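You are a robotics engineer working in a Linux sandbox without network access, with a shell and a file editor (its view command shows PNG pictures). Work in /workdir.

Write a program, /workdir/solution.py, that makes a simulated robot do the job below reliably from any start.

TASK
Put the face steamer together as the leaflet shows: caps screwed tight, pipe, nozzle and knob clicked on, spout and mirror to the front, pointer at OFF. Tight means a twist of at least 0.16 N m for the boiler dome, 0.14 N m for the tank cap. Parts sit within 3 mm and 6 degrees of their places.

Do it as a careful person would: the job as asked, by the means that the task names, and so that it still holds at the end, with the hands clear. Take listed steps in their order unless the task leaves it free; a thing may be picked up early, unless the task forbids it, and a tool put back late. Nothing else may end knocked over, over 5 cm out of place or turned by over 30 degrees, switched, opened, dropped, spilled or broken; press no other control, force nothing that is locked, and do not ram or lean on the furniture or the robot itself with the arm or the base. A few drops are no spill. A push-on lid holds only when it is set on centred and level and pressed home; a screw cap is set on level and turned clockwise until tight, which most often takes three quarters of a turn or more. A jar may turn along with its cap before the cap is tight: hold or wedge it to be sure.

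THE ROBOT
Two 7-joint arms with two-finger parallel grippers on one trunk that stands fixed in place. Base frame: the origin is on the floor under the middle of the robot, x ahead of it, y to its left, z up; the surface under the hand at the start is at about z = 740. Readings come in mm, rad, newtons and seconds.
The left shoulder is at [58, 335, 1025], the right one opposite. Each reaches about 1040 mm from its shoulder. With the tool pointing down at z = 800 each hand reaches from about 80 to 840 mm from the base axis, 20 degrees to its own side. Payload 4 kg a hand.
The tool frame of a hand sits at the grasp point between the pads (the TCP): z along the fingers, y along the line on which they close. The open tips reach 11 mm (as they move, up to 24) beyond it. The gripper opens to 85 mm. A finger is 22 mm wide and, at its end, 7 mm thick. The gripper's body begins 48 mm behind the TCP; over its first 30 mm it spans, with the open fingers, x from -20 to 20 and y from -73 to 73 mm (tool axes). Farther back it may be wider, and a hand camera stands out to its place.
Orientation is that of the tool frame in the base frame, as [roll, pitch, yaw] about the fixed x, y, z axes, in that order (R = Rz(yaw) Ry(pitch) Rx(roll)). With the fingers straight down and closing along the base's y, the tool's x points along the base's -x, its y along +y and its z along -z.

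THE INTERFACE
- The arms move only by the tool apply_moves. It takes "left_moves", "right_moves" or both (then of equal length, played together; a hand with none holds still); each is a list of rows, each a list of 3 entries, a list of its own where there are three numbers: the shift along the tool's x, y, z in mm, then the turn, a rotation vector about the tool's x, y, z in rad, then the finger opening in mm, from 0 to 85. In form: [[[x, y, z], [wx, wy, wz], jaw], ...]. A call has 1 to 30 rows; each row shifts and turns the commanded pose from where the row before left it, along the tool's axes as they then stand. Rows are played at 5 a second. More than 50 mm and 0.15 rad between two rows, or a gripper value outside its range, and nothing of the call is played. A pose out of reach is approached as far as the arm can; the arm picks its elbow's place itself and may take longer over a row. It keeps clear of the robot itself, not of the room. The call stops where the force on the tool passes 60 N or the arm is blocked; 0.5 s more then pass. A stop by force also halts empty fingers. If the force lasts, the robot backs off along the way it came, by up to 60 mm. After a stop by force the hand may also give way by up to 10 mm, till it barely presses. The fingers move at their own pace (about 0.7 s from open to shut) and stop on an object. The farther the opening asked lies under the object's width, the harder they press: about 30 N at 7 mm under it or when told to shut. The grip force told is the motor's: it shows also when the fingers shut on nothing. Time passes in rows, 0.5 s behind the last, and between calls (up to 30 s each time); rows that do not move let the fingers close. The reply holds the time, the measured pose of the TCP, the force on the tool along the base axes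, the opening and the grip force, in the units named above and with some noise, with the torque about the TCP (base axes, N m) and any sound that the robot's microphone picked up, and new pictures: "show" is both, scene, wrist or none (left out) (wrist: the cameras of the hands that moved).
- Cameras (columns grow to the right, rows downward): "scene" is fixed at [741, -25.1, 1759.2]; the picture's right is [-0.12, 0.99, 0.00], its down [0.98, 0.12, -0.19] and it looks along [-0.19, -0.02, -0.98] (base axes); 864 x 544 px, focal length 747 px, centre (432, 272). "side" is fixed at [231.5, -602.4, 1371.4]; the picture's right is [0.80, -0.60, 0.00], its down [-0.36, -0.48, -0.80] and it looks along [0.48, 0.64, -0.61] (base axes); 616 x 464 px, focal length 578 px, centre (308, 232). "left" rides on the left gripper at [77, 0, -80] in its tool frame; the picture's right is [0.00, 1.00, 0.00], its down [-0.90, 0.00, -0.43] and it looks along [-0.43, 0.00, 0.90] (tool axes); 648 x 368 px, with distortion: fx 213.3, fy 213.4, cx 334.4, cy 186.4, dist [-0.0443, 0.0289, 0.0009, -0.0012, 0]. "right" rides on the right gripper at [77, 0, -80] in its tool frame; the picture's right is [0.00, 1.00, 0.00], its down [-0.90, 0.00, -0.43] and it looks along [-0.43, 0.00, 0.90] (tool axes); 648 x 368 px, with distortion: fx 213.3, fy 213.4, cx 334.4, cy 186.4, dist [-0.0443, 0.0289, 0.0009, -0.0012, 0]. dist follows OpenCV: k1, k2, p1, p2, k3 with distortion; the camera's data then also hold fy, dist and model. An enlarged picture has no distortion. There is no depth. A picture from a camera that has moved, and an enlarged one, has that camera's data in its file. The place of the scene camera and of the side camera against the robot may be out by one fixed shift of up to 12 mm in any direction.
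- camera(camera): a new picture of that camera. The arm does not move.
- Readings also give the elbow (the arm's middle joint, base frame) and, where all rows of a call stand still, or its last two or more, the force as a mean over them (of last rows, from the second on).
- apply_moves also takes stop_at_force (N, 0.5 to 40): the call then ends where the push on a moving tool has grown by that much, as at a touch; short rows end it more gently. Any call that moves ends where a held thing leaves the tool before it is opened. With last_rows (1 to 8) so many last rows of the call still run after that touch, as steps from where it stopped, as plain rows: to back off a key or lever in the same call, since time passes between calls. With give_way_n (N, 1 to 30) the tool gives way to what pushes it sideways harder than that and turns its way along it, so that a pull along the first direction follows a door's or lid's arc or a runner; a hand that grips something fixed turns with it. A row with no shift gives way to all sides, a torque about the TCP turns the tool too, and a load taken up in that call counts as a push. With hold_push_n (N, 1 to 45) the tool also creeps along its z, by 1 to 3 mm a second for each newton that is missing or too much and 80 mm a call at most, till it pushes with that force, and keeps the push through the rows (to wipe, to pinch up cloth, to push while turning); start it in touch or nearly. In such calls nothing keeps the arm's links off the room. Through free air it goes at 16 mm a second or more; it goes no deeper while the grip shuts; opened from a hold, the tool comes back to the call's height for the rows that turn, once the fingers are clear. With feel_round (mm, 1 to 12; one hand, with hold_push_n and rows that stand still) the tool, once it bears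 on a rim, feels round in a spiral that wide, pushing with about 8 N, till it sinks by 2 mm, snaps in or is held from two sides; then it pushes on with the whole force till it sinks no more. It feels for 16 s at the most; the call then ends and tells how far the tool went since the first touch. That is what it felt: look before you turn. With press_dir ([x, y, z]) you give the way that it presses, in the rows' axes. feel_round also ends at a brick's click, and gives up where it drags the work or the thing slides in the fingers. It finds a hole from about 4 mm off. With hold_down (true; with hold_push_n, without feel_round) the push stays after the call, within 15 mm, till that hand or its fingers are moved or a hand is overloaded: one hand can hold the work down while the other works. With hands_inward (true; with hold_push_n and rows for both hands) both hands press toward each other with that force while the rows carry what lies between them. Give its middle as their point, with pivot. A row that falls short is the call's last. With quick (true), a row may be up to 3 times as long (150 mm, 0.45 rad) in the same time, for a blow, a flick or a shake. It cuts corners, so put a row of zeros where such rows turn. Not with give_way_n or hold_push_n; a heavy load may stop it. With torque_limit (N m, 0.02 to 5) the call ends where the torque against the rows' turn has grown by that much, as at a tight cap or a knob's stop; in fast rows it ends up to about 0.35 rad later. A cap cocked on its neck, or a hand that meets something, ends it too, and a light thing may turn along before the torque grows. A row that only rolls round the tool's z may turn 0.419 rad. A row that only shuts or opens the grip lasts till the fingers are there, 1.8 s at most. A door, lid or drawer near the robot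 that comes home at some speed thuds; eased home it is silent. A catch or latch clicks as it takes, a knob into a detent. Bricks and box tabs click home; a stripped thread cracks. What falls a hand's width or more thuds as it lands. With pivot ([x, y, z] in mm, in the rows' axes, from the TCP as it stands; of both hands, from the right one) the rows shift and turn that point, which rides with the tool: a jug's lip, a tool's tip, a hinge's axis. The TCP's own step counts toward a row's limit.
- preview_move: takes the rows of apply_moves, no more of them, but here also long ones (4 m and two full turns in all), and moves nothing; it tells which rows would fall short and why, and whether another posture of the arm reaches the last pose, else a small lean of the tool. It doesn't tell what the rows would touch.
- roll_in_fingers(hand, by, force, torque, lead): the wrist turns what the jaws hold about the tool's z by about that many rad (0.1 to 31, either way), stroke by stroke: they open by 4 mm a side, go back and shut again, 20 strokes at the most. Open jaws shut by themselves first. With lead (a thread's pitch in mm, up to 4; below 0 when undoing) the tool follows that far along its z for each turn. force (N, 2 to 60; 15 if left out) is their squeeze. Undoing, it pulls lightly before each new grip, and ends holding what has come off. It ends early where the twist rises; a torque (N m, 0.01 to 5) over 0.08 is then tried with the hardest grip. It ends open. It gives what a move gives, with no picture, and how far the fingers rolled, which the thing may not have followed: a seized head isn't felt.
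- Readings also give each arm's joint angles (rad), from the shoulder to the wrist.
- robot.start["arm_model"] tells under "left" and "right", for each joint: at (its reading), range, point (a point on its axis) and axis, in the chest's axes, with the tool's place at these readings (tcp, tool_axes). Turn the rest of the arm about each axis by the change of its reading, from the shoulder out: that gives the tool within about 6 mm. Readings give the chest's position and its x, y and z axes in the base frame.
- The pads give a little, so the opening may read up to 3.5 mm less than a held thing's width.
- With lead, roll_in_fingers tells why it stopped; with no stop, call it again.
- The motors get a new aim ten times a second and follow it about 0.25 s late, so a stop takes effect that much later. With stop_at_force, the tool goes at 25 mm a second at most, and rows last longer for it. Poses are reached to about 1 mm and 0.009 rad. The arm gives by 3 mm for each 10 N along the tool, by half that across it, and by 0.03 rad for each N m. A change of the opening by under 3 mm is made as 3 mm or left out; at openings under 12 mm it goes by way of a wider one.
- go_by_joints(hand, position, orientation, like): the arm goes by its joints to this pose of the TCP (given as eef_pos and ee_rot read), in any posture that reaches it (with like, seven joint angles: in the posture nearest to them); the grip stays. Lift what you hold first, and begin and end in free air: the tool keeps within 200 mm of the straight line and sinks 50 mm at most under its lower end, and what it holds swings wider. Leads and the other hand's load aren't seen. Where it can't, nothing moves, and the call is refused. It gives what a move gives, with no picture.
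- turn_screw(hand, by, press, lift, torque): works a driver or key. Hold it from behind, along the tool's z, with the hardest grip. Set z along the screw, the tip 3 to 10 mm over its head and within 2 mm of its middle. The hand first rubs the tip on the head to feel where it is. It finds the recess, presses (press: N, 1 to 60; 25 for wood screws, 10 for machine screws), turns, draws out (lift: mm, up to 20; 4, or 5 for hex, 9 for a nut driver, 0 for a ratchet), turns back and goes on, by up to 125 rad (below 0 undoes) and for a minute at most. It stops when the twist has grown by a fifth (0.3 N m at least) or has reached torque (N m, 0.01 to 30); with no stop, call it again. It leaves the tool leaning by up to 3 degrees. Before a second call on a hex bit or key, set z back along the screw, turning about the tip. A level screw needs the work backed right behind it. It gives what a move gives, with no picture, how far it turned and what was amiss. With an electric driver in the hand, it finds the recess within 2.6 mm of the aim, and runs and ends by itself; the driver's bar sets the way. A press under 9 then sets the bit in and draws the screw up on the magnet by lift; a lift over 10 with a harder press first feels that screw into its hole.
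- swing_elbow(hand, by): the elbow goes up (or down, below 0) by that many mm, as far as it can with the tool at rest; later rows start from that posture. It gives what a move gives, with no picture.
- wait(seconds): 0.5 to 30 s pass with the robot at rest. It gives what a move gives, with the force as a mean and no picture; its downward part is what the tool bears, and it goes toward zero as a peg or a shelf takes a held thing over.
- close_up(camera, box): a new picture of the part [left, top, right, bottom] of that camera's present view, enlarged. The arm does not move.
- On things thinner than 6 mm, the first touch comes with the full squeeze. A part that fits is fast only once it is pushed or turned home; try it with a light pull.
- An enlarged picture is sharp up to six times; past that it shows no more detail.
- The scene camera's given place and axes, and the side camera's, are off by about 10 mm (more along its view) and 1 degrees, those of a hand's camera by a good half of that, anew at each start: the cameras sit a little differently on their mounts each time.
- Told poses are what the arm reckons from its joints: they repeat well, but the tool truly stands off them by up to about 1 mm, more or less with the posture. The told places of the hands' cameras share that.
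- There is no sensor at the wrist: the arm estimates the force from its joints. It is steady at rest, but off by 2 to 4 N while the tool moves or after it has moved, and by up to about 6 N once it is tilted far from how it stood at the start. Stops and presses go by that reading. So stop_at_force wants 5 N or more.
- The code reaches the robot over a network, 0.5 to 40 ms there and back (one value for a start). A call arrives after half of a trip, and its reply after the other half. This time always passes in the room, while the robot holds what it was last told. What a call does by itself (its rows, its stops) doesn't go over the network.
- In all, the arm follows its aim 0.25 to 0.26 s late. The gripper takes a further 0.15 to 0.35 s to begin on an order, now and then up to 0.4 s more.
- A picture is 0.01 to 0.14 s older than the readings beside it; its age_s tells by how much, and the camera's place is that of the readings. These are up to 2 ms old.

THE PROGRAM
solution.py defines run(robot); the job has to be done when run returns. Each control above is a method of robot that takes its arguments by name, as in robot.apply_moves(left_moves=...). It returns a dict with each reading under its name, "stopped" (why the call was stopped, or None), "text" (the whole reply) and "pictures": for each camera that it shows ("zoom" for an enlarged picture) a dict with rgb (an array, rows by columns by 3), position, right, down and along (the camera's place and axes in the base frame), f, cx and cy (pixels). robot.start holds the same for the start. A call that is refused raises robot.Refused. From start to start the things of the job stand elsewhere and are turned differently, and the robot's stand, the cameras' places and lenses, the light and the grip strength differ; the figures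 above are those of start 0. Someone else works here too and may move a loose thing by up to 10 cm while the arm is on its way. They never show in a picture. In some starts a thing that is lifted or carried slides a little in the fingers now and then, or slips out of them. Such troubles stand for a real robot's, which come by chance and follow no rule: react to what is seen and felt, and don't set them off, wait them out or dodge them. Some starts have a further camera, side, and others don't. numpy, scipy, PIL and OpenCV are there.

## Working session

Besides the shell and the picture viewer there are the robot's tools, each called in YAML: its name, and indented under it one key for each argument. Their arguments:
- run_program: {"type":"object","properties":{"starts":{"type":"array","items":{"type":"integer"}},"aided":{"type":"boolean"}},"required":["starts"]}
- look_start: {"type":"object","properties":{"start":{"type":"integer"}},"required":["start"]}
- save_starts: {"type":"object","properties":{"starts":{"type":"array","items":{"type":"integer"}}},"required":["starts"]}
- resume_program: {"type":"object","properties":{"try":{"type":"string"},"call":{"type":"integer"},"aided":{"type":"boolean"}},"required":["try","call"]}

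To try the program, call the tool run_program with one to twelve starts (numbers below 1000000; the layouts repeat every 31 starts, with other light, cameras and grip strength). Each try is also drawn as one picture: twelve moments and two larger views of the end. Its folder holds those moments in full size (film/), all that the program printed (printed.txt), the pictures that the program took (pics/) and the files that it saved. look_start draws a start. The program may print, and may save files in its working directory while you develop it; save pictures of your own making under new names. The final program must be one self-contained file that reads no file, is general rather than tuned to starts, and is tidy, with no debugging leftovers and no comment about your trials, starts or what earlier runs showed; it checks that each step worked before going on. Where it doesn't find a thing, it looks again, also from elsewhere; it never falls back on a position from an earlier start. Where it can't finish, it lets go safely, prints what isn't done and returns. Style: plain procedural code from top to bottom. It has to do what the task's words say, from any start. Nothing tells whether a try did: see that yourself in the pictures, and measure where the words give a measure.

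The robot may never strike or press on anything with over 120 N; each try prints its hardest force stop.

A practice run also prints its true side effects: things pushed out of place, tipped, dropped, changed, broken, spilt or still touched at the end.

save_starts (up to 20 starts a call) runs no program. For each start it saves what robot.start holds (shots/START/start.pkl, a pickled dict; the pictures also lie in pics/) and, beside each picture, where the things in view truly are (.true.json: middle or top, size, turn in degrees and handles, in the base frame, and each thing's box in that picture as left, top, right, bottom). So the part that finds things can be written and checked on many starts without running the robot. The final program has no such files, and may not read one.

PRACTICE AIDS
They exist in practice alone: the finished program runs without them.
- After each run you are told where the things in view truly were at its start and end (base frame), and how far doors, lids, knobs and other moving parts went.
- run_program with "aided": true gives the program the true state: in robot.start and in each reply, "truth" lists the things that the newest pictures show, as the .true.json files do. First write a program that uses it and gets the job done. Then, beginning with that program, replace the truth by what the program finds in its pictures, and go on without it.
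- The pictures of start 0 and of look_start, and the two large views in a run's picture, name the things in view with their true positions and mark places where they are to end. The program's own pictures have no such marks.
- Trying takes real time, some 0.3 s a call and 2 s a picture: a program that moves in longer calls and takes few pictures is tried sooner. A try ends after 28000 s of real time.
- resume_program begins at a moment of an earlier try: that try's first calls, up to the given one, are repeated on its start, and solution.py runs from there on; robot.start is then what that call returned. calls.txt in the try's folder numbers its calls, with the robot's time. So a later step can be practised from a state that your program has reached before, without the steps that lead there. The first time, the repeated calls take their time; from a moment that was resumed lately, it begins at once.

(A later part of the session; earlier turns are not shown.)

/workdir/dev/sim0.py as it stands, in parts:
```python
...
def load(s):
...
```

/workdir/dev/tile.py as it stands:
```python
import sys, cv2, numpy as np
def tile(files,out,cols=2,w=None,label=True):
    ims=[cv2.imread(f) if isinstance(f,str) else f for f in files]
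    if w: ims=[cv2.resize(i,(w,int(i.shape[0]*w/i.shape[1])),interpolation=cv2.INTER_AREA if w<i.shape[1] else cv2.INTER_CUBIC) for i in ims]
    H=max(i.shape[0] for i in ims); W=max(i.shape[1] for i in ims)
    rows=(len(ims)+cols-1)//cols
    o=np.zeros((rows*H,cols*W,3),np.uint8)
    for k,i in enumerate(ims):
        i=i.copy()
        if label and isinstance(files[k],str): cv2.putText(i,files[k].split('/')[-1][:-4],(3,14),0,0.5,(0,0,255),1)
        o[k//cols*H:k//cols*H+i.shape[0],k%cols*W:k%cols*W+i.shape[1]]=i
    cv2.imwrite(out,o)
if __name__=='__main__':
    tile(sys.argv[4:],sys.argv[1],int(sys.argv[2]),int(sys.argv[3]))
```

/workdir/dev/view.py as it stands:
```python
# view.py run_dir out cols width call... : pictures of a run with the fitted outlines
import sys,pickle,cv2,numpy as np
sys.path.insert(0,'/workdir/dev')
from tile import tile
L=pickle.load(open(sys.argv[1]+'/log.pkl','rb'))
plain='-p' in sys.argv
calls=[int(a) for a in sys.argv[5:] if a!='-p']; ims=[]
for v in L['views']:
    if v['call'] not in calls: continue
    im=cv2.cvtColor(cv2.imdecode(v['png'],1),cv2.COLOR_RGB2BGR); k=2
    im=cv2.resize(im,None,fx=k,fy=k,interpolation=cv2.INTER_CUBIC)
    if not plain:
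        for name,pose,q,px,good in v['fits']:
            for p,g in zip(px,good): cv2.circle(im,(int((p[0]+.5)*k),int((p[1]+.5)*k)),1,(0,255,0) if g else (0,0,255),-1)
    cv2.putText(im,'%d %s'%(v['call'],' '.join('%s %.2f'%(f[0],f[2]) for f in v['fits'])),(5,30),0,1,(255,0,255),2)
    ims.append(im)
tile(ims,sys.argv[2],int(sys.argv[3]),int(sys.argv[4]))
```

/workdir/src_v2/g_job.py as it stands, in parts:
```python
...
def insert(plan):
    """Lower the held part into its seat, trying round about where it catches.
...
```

```bash
cd /workdir && grep -h -E "^DROP|^SKIP" runs/015_*/printed.txt | sort -k2,2 -s | cut -c1-190; head -40 runs/015_start34/printed.txt | cut -c1-170
```

```text
DROP basket row 2 from [716. 220. 744.] at [699. 174. 795.] first [715.0, 220.0, 759.0] end [715.0, 220.0, 759.0] tilt 0 yaw -90.0 call 219 found True
DROP basket row 6 from [711. 258. 744.] at [631. 137. 833.] first [657.0, 180.0, 755.0] end [657.0, 180.0, 755.0] tilt 0 yaw -119.0 call 64 found True
DROP basket row 4 from [764. 147. 743.] at [702.  70. 822.] first [731.0, 110.0, 759.0] end [731.0, 110.0, 759.0] tilt 0 yaw -94.0 call 167 found True
DROP basket row 3 from [762. 250. 744.] at [719. 189. 813.] first [739.0, 215.0, 759.0] end [739.0, 215.0, 759.0] tilt 0 yaw -97.0 call 89 found True
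DROP basket row 3 from [721. 184. 743.] at [675. 128. 808.] first [702.0, 270.0, 766.0] end [702.0, 270.0, 766.0] tilt 41 yaw -15.0 call 97 found False
DROP basket row 5 from [764. 216. 744.] at [715. 106. 825.] first [752.0, 110.0, 760.0] end [752.0, 110.0, 760.0] tilt 79 yaw 158.0 call 133 found False
DROP basket row 6 from [771. 250. 744.] at [701. 122. 840.] first [716.0, 149.0, 807.0] end [716.0, 149.0, 807.0] tilt 0 yaw -106.0 call 180 found True
DROP battery row 8 from [ 621. -302.  744.] at [601. -95. 820.] first [558.0, -160.0, 753.0] end [558.0, -160.0, 753.0] tilt 90 yaw -161.0 call 43 found False
DROP battery row 6 from [ 612. -258.  744.] at [ 572. -108.  802.] first [583.0, -151.0, 772.0] end [583.0, -151.0, 772.0] tilt 0 yaw -88.0 call 181 found True
DROP battery row 3 from [ 669. -389.  744.] at [ 652. -312.  845.] first [623.0, -301.0, 753.0] end [623.0, -301.0, 753.0] tilt 90 yaw -67.0 call 43 found False
DROP battery row 6 from [ 669. -293.  744.] at [ 637. -139.  864.] first [689.0, -231.0, 753.0] end [689.0, -231.0, 753.0] tilt 90 yaw -4.0 call 255 found False
DROP battery row 5 from [ 626. -333.  744.] at [ 587. -207.  845.] first [585.0, -198.0, 772.0] end [585.0, -198.0, 772.0] tilt 0 yaw -85.0 call 200 found True
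DROP battery row 8 from [ 637. -346.  744.] at [ 615. -137.  820.] first [583.0, -182.0, 769.0] end [583.0, -182.0, 769.0] tilt 58 yaw -56.0 call 98 found False
SKIP battery
DROP cap row 7 from [ 512. -139.  744.] at [600. -22. 883.] first [577.0, -49.0, 808.0] end [577.0, -49.0, 808.0] tilt 7 yaw -82.0 call 143 found False
DROP cap row 2 from [ 573. -267.  744.] at [ 596. -230.  800.] first [573.0, -266.0, 758.0] end [573.0, -266.0, 758.0] tilt 0 yaw -89.0 call 117 found True
DROP cap row 8 from [ 584. -162.  744.] at [673. -10. 894.] first [647.0, -51.0, 806.0] end [647.0, -51.0, 806.0] tilt 0 yaw -89.0 call 105 found False
DROP cap row 4 from [ 515. -224.  744.] at [ 560. -152.  829.] first [550.0, -174.0, 763.0] end [550.0, -174.0, 763.0] tilt 14 yaw -81.0 call 117 found True
DROP cap row 1 from [ 565. -175.  743.] at [ 578. -156.  785.] first [564.0, -176.0, 758.0] end [564.0, -176.0, 758.0] tilt 0 yaw -85.0 call 149 found True
DROP cucumber row 7 from [669. 278. 744.] at [660. 109. 841.] first [663.0, 142.0, 763.0] end [663.0, 142.0, 763.0] tilt 45 yaw -104.0 call 63 found False
DROP cucumber row 6 from [669. 320. 744.] at [630. 175. 829.] first [641.0, 225.0, 764.0] end [641.0, 225.0, 764.0] tilt 0 yaw -98.0 call 198 found False
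DROP cucumber row 7 from [720. 208. 744.] at [665.  46. 842.] first [672.0, 75.0, 760.0] end [672.0, 75.0, 760.0] tilt 0 yaw -115.0 call 78 found False
SKIP cucumber
DROP cucumber row 1 from [678. 246. 743.] at [670. 225. 794.] first [677.0, 247.0, 764.0] end [677.0, 247.0, 764.0] tilt 0 yaw -91.0 call 63 found True
DROP cucumber row 3 from [715. 273. 743.] at [706. 198. 814.] first [709.0, 231.0, 764.0] end [709.0, 231.0, 764.0] tilt 0 yaw -99.0 call 152 found True
DROP cucumber row 4 from [727. 311. 744.] at [711. 213. 813.] first [721.0, 268.0, 764.0] end [721.0, 268.0, 764.0] tilt 0 yaw -93.0 call 95 found False
DROP cup row 4 from [521. 212. 744.] at [589. 139. 822.] first [553.0, 177.0, 772.0] end [553.0, 177.0, 772.0] tilt 0 yaw -89.0 call 118 found True
DROP cup row 7 from [515. 267. 744.] at [602. 117. 833.] first [566.0, 193.0, 768.0] end [566.0, 193.0, 768.0] tilt 70 yaw -169.0 call 256 found False
DROP cup row 5 from [569. 151. 744.] at [630.  42. 833.] first [615.0, 78.0, 777.0] end [615.0, 78.0, 777.0] tilt 14 yaw -99.0 call 148 found False
DROP cup row 4 from [567. 251. 744.] at [617. 165. 823.] first [588.0, 214.0, 772.0] end [588.0, 214.0, 772.0] tilt 0 yaw -98.0 call 125 found True
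DROP cup row 3 from [525. 193. 744.] at [559. 128. 815.] first [542.0, 160.0, 772.0] end [542.0, 160.0, 772.0] tilt 0 yaw -101.0 call 184 found True
DROP cup row 5 from [569. 202. 744.] at [647. 101. 822.] first [636.0, 147.0, 772.0] end [636.0, 147.0, 772.0] tilt 70 yaw -51.0 call 78 found False
DROP cup row 1 from [575. 256. 744.] at [591. 234. 780.] first [578.0, 255.0, 772.0] end [578.0, 255.0, 772.0] tilt 0 yaw -88.0 call 165 found True
DROP dome row 3 from [526. 391. 744.] at [547. 319. 830.] first [536.0, 359.0, 783.0] end [536.0, 359.0, 783.0] tilt 0 yaw -95.0 call 164 found True
DROP dome row 1 from [576. 276. 744.] at [582. 251. 781.] first [575.0, 274.0, 783.0] end [575.0, 274.0, 783.0] tilt 0 yaw -91.0 call 203 found True
DROP dome row 8 from [572. 376. 744.] at [631. 182. 842.] first [602.0, 284.0, 774.0] end [602.0, 284.0, 774.0] tilt 90 yaw 168.0 call 214 found False
DROP dome row 1 from [537. 318. 744.] at [543. 293. 781.] first [536.0, 318.0, 783.0] end [536.0, 318.0, 783.0] tilt 0 yaw -93.0 call 216 found True
DROP dome row 3 from [566. 327. 744.] at [596. 257. 797.] first [585.0, 285.0, 783.0] end [585.0, 285.0, 783.0] tilt 0 yaw -91.0 call 196 found True
DROP dome row 4 from [584. 381. 744.] at [620. 287. 829.] first [597.0, 341.0, 783.0] end [597.0, 341.0, 783.0] tilt 0 yaw -94.0 call 214 found True
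DROP filter row 5 from [ 622. -181.  744.] at [651. -80. 855.] first [643.0, -106.0, 783.0] end [643.0, -106.0, 783.0] tilt 24 yaw -80.0 call 134 found False
DROP filter row 1 from [ 611. -138.  744.] at [ 612. -118.  798.] first [635.0, -121.0, 757.0] end [635.0, -121.0, 757.0] tilt 86 yaw 49.0 call 81 found False
DROP filter row 2 from [ 672. -269.  744.] at [ 673. -225.  802.] first [672.0, -269.0, 779.0] end [672.0, -269.0, 779.0] tilt 0 yaw -97.0 call 62 found True
DROP filter row 2 from [ 683. -174.  744.] at [ 683. -131.  803.] first [683.0, -175.0, 779.0] end [683.0, -175.0, 779.0] tilt 0 yaw -104.0 call 43 found True
DROP filter row 1 from [ 614. -214.  744.] at [ 613. -193.  789.] first [614.0, -213.0, 779.0] end [614.0, -213.0, 779.0] tilt 0 yaw -89.0 call 149 found True
DROP filter row 1 from [ 660. -228.  744.] at [ 662. -206.  787.] first [661.0, -227.0, 779.0] end [661.0, -227.0, 779.0] tilt 0 yaw -103.0 call 233 found True
DROP filter row 6 from [ 664. -164.  744.] at [684. -36. 863.] first [609.0, -92.0, 753.0] end [609.0, -92.0, 753.0] tilt 86 yaw 144.0 call 75 found False
SKIP knob
SKIP knob
SKIP knob
DROP knob row 6 from [ 778. -180.  744.] at [689. -49. 820.] first [716.0, -90.0, 749.0] end [716.0, -90.0, 749.0] tilt 0 yaw -62.0 call 177 found False
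DROP knob row 7 from [ 709. -199.  744.] at [604. -48. 821.] first [638.0, -99.0, 801.0] end [638.0, -99.0, 801.0] tilt 0 yaw -57.0 call 253 found False
SKIP knob
SKIP knob
DROP mirror row 6 from [ 715. -308.  744.] at [ 709. -148.  794.] first [744.0, -98.0, 752.0] end [744.0, -98.0, 752.0] tilt 95 yaw 163.0 call 154 found False
DROP mirror row 3 from [ 706. -262.  744.] at [ 693. -187.  783.] first [681.0, -142.0, 752.0] end [681.0, -142.0, 752.0] tilt 86 yaw -171.0 call 43 found False
DROP mirror row 8 from [ 763. -396.  744.] at [ 729. -188.  799.] first [741.0, -250.0, 764.0] end [741.0, -250.0, 764.0] tilt 79 yaw -81.0 call 235 found False
DROP mirror row 8 from [ 763. -309.  744.] at [ 732. -103.  797.] first [786.0, -93.0, 751.0] end [786.0, -93.0, 751.0] tilt 95 yaw -28.0 call 157 found False
DROP mirror row 3 from [ 721. -328.  744.] at [ 703. -251.  782.] first [739.0, -560.0, 765.0] end [739.0, -560.0, 765.0] tilt 85 yaw -85.0 call 233 found False
DROP mirror row 4 from [ 729. -369.  744.] at [ 727. -263.  786.] first [756.0, -193.0, 755.0] end [756.0, -193.0, 755.0] tilt 98 yaw -25.0 call 213 found False
DROP mirror row 3 from [ 773. -277.  744.] at [ 764. -199.  783.] first [763.0, 118.0, 764.0] end [763.0, 118.0, 764.0] tilt 84 yaw -94.0 call 231 found False
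DROP nozzle row 1 from [625. 341. 744.] at [628. 318. 791.] first [620.0, 346.0, 769.0] end [620.0, 346.0, 769.0] tilt 0 yaw -124.0 call 203 found True
DROP nozzle row 6 from [631. 387. 744.] at [620. 249. 851.] first [662.0, 413.0, 764.0] end [662.0, 413.0, 764.0] tilt 93 yaw -26.0 call 102 found False
DROP nozzle row 2 from [680. 274. 744.] at [675. 229. 798.] first [680.0, 279.0, 769.0] end [680.0, 279.0, 769.0] tilt 0 yaw -128.0 call 133 found True
DROP nozzle row 6 from [676. 375. 744.] at [666. 239. 854.] first [666.0, 287.0, 769.0] end [666.0, 287.0, 769.0] tilt 0 yaw -113.0 call 74 found True
DROP nozzle row 8 from [641. 313. 744.] at [618. 132. 880.] first [701.0, 150.0, 763.0] end [701.0, 150.0, 763.0] tilt 93 yaw 8.0 call 78 found False
DROP nozzle row 2 from [670. 335. 744.] at [673. 289. 814.] first [666.0, 340.0, 769.0] end [666.0, 340.0, 769.0] tilt 0 yaw -123.0 call 118 found True
DROP nozzle row 5 from [688. 378. 744.] at [691. 265. 839.] first [683.0, 295.0, 769.0] end [683.0, 295.0, 769.0] tilt 0 yaw -121.0 call 114 found True
DROP pipe row 1 from [616. 211. 744.] at [622. 191. 794.] first [617.0, 210.0, 771.0] end [617.0, 210.0, 771.0] tilt 0 yaw -86.0 call 82 found True
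DROP pipe row 8 from [663. 144. 744.] at [651.   6. 897.] first [771.0, -129.0, 760.0] end [771.0, -129.0, 760.0] tilt 90 yaw 64.0 call 182 found False
DROP pipe row 1 from [661. 245. 744.] at [660. 226. 798.] first [661.0, 245.0, 771.0] end [661.0, 245.0, 771.0] tilt 0 yaw -96.0 call 59 found True
DROP pipe row 2 from [620. 183. 744.] at [616. 145. 813.] first [619.0, 184.0, 771.0] end [619.0, 184.0, 771.0] tilt 0 yaw -94.0 call 133 found True
DROP pipe row 8 from [665. 205. 744.] at [688.  48. 896.] first [783.0, 123.0, 760.0] end [783.0, 123.0, 760.0] tilt 90 yaw 79.0 call 250 found False
DROP pipe row 7 from [671. 247. 744.] at [689. 127. 881.] first [619.0, 275.0, 763.0] end [619.0, 275.0, 763.0] tilt 90 yaw 169.0 call 195 found False
DROP ring row 3 from [711. 345. 751.] at [696. 266. 804.] first [704.0, 328.0, 753.0] end [704.0, 328.0, 753.0] tilt 11 yaw -89.0 call 175 found True
DROP ring row 6 from [719. 383. 752.] at [662. 234. 816.] first [681.0, 297.0, 748.0] end [681.0, 297.0, 748.0] tilt 0 yaw -93.0 call 240 found True
DROP ring row 6 from [766. 273. 751.] at [704. 127. 815.] first [710.0, 164.0, 748.0] end [710.0, 164.0, 748.0] tilt 0 yaw -93.0 call 218 found True
DROP ring row 3 from [762. 375. 751.] at [733. 300. 814.] first [742.0, 337.0, 752.0] end [742.0, 337.0, 752.0] tilt 9 yaw -98.0 call 140 found True
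DROP ring row 5 from [727. 309. 751.] at [673. 190. 821.] first [684.0, 223.0, 768.0] end [684.0, 223.0, 768.0] tilt 60 yaw -122.0 call 165 found False
DROP ring row 7 from [755. 341. 751.] at [714. 160. 821.] first [724.0, 218.0, 769.0] end [724.0, 218.0, 769.0] tilt 57 yaw -110.0 call 167 found False
DROP ring row 3 from [774. 376. 751.] at [752. 300. 814.] first [758.0, 336.0, 752.0] end [758.0, 336.0, 752.0] tilt 9 yaw -98.0 call 59 found True
SKIP take cap
SKIP take dome
SKIP take pipe
SKIP take cap
DROP tank row 6 from [ 521. -300.  744.] at [ 592. -170.  801.] first [613.0, -265.0, 770.0] end [613.0, -265.0, 770.0] tilt 90 yaw -70.0 call 236 found False
DROP tank row 7 from [ 512. -259.  744.] at [580. -87. 823.] first [507.0, -144.0, 770.0] end [507.0, -144.0, 770.0] tilt 90 yaw -87.0 call 219 found False
DROP tank row 6 from [ 569. -386.  744.] at [ 617. -260.  845.] first [630.0, -271.0, 811.0] end [630.0, -271.0, 811.0] tilt 12 yaw -55.0 call 98 found False
DROP tank row 6 from [ 570. -282.  744.] at [ 627. -135.  821.] first [613.0, -167.0, 790.0] end [613.0, -167.0, 790.0] tilt 0 yaw -93.0 call 197 found True
DROP tank row 4 from [ 527. -343.  744.] at [ 558. -247.  831.] first [511.0, -293.0, 774.0] end [511.0, -293.0, 774.0] tilt 85 yaw -90.0 call 43 found False
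DROP tank row 7 from [ 538. -326.  744.] at [ 582. -240.  823.] first [559.0, -284.0, 790.0] end [559.0, -284.0, 790.0] tilt 0 yaw -101.0 call 62 found True
DROP tank row 5 from [ 579. -294.  744.] at [ 626. -172.  822.] first [627.0, -240.0, 770.0] end [627.0, -240.0, 770.0] tilt 90 yaw -141.0 call 130 found False
DROP vial row 6 from [ 572. -241.  745.] at [587. -87. 822.] first [607.0, -100.0, 750.0] end [607.0, -100.0, 750.0] tilt 90 yaw 89.0 call 98 found False
DROP vial row 6 from [ 561. -199.  744.] at [551. -43. 821.] first [554.0, -65.0, 773.0] end [554.0, -65.0, 773.0] tilt 13 yaw -86.0 call 123 found False
SKIP vial
DROP vial row 2 from [ 627. -228.  745.] at [ 624. -202.  866.] first [661.0, -215.0, 754.0] end [661.0, -215.0, 754.0] tilt 90 yaw -69.0 call 235 found False
SKIP vial
SKIP vial
DROP vial row 4 from [ 622. -229.  745.] at [ 624. -124.  805.] first [622.0, -177.0, 768.0] end [622.0, -177.0, 768.0] tilt 0 yaw -76.0 call 43 found True
[5 6] scene 0.50 3
[6 14]    miss [-0.43  1.07  0.1  -0.21  0.   -0.15] [0.328, 0.876, -0.513, 0.838, 0.391, 1.503, 2.66]
[7 14]   search housing 50 0.39
[9 16]   search housing 50 0.42
[11 21]   search housing 50 0.53
[13 25]   search housing 50 0.45
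[13 25] mount [-1.53  0.77  3.35 -0.41  0.4   0.12] housing [678.44  -1.56 739.74   0.     0.   -76.39] residual 1.33
[14 32]    miss [ 0.53 -0.38 -0.79  0.03 -0.21 -0.13] [-0.337, 0.515, -0.717, 1.573, 0.387, 1.143, 2.583]
[15 32] found ring 0.51 [752.03 343.67 751.38] 0.00 true-est [ 2.   1.3 -0.4] tilt 0/0 yaw 0
[15 32] found basket 0.44 [754.43 218.95 743.93] 0.00 true-est [ 2.6  1.1 -0.4] tilt 0/0 yaw 0
[15 32] found nozzle 0.40 [667.83 341.88 743.92] -123.38 true-est [1.5 0.6 0.2] tilt 0/0 yaw -1
[15 32] found dome 0.38 [562.83 339.47 743.92] -0.00 true-est [ 1.2  0.5 -0.4] tilt 0/0 yaw 0
[15 32] found cup 0.37 [560.25 214.18 744.02] 0.00 true-est [1.8 0.8 0. ] tilt 0/0 yaw 0
[15 32] found pipe 0.34 [655.31 211.6  743.92] -0.00 true-est [1.7 1.4 0.1] tilt 0/0 yaw 0
[15 32] found cucumber 0.33 [708.53 277.49 743.93] 0.00 true-est [1.5 1.5 0.1] tilt 0/0 yaw 0
[18 58]    miss [-0.28 -1.01  0.41 -0.26  0.4   0.04] [0.326, 0.874, -0.522, 0.845, 0.384, 1.503, 2.665]
[19 58]   search housing 50 0.12
[19 58]   search housing 140 0.12
[20 58]   search housing 50 0.14
[20 58]   search housing 140 0.14
[21 62]    miss [-1.26 -0.08 -0.12 -0.04 -0.11  0.14] [0.265, 0.674, -0.543, 1.473, 0.654, 0.834, 2.328]
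[22 62]   search housing 50 0.09
[22 62]   search housing 140 0.09
[23 62]   search housing 50 0.09
[23 62]   search housing 140 0.09
[25 68]   search housing 50 0.16
[25 68]   search housing 140 0.16
[26 68]   search housing 50 0.19
[26 68]   search housing 140 0.19
[27 73]    miss [ 0.41  0.41  1.24  0.02 -0.11  0.05] [0.475, 1.042, -0.124, 0.562, 0.106, 1.543, 0.216]
[28 73]   search housing 50 0.13
[28 73]   search housing 140 0.13
[29 73]   search housing 50 0.15
[29 73]   search housing 140 0.15
[30 79]    miss [ 0.45 -0.32 -0.84 -0.27 -0.09 -0.03] [0.581, 0.909, -0.316, 0.885, 0.464, 1.337, 1.719]
[31 79]   search housing 50 0.09
[31 79]   search housing 140 0.09
[32 79]   search housing 50 0.17
[32 79]   search housing 140 0.17
[34 85]   search housing 50 0.12
```

```bash
cd /workdir && python3 dev/view.py runs/015_start34 dev/t1.png 3 640 5 6 7 9 11 13 19 20 22 23 25 26 2>&1 | tail -3; python3 - <<'E'
import pickle
L=pickle.load(open('/workdir/runs/015_start34/log.pkl','rb'))
print([(v['call'],v['hand']) for v in L['views']])
E
```

```text
[(7, 'left'), (9, 'left'), (11, 'left'), (13, 'left'), (15, 'left'), (16, 'left'), (19, 'right'), (20, 'right'), (22, 'right'), (23, 'right'), (25, 'right'), (26, 'right'), (28, 'right'), (29, 'right'), (31, 'right'), (32, 'right'), (34, 'right'), (35, 'right'), (37, 'right'), (38, 'right'), (40, 'right'), (41, 'right'), (43, 'right'), (44, 'right'), (46, 'right'), (47, 'right'), (49, 'right'), (50, 'right'), (52, 'right'), (53, 'right'), (55, 'right'), (56, 'right'), (58, 'right'), (59, 'right'), (61, 'right'), (62, 'right'), (64, 'right'), (65, 'right'), (67, 'right'), (68, 'right'), (70, 'right'), (71, 'right')]
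```

```bash
cd /workdir && python3 dev/view.py runs/015_start34 dev/t1.png 3 600 7 11 15 19 22 25 -p
```

```text
(no output)
```

View /workdir/dev/t1.png

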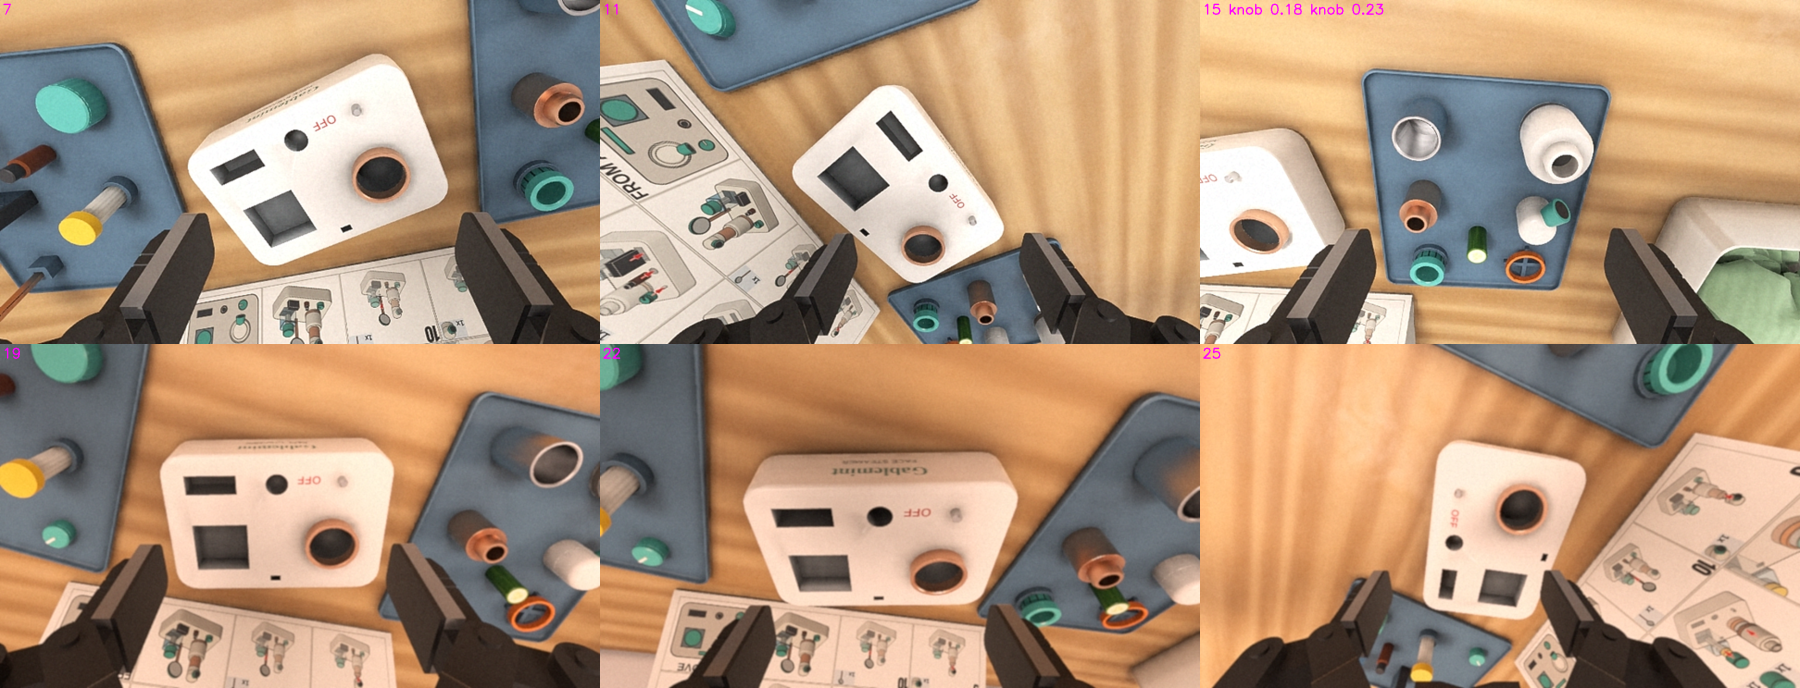

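```bash
cd /workdir && cat dev/tile.py; cat > dev/t_about.py <<'E'
import sys,glob,pickle,cv2,numpy as np
sys.path.insert(0,'/workdir/dev')
from tile import tile
ims={}
for d in sorted(glob.glob('runs/015_*')):
    for v in pickle.load(open(d+'/log.pkl','rb'))['views']:
        if 'about' in v:
            im=cv2.cvtColor(cv2.imdecode(v['png'],1),cv2.COLOR_RGB2BGR)
            cv2.putText(im,'%s %d %s'%(d[-2:],v['call'],v['about']),(5,30),0,1,(255,0,255),2)
            ims.setdefault((v['about'],d),[]).append(im)
k=sorted(ims); print(len(k))
for n in range(0,len(k),16):
    tile([ims[x][1] for x in k[n:n+16]],'dev/t%d.png'%(1+n//16),4,480)
E
python3 dev/t_about.py
```

```text
import sys, cv2, numpy as np
def tile(files,out,cols=2,w=None,label=True):
    ims=[cv2.imread(f) if isinstance(f,str) else f for f in files]
    if w: ims=[cv2.resize(i,(w,int(i.shape[0]*w/i.shape[1])),interpolation=cv2.INTER_AREA if w<i.shape[1] else cv2.INTER_CUBIC) for i in ims]
    H=max(i.shape[0] for i in ims); W=max(i.shape[1] for i in ims)
    rows=(len(ims)+cols-1)//cols
    o=np.zeros((rows*H,cols*W,3),np.uint8)
    for k,i in enumerate(ims):
        i=i.copy()
        if label and isinstance(files[k],str): cv2.putText(i,files[k].split('/')[-1][:-4],(3,14),0,0.5,(0,0,255),1)
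        o[k//cols*H:k//cols*H+i.shape[0],k%cols*W:k%cols*W+i.shape[1]]=i
    cv2.imwrite(out,o)
if __name__=='__main__':
    tile(sys.argv[4:],sys.argv[1],int(sys.argv[2]),int(sys.argv[3]))
43
```

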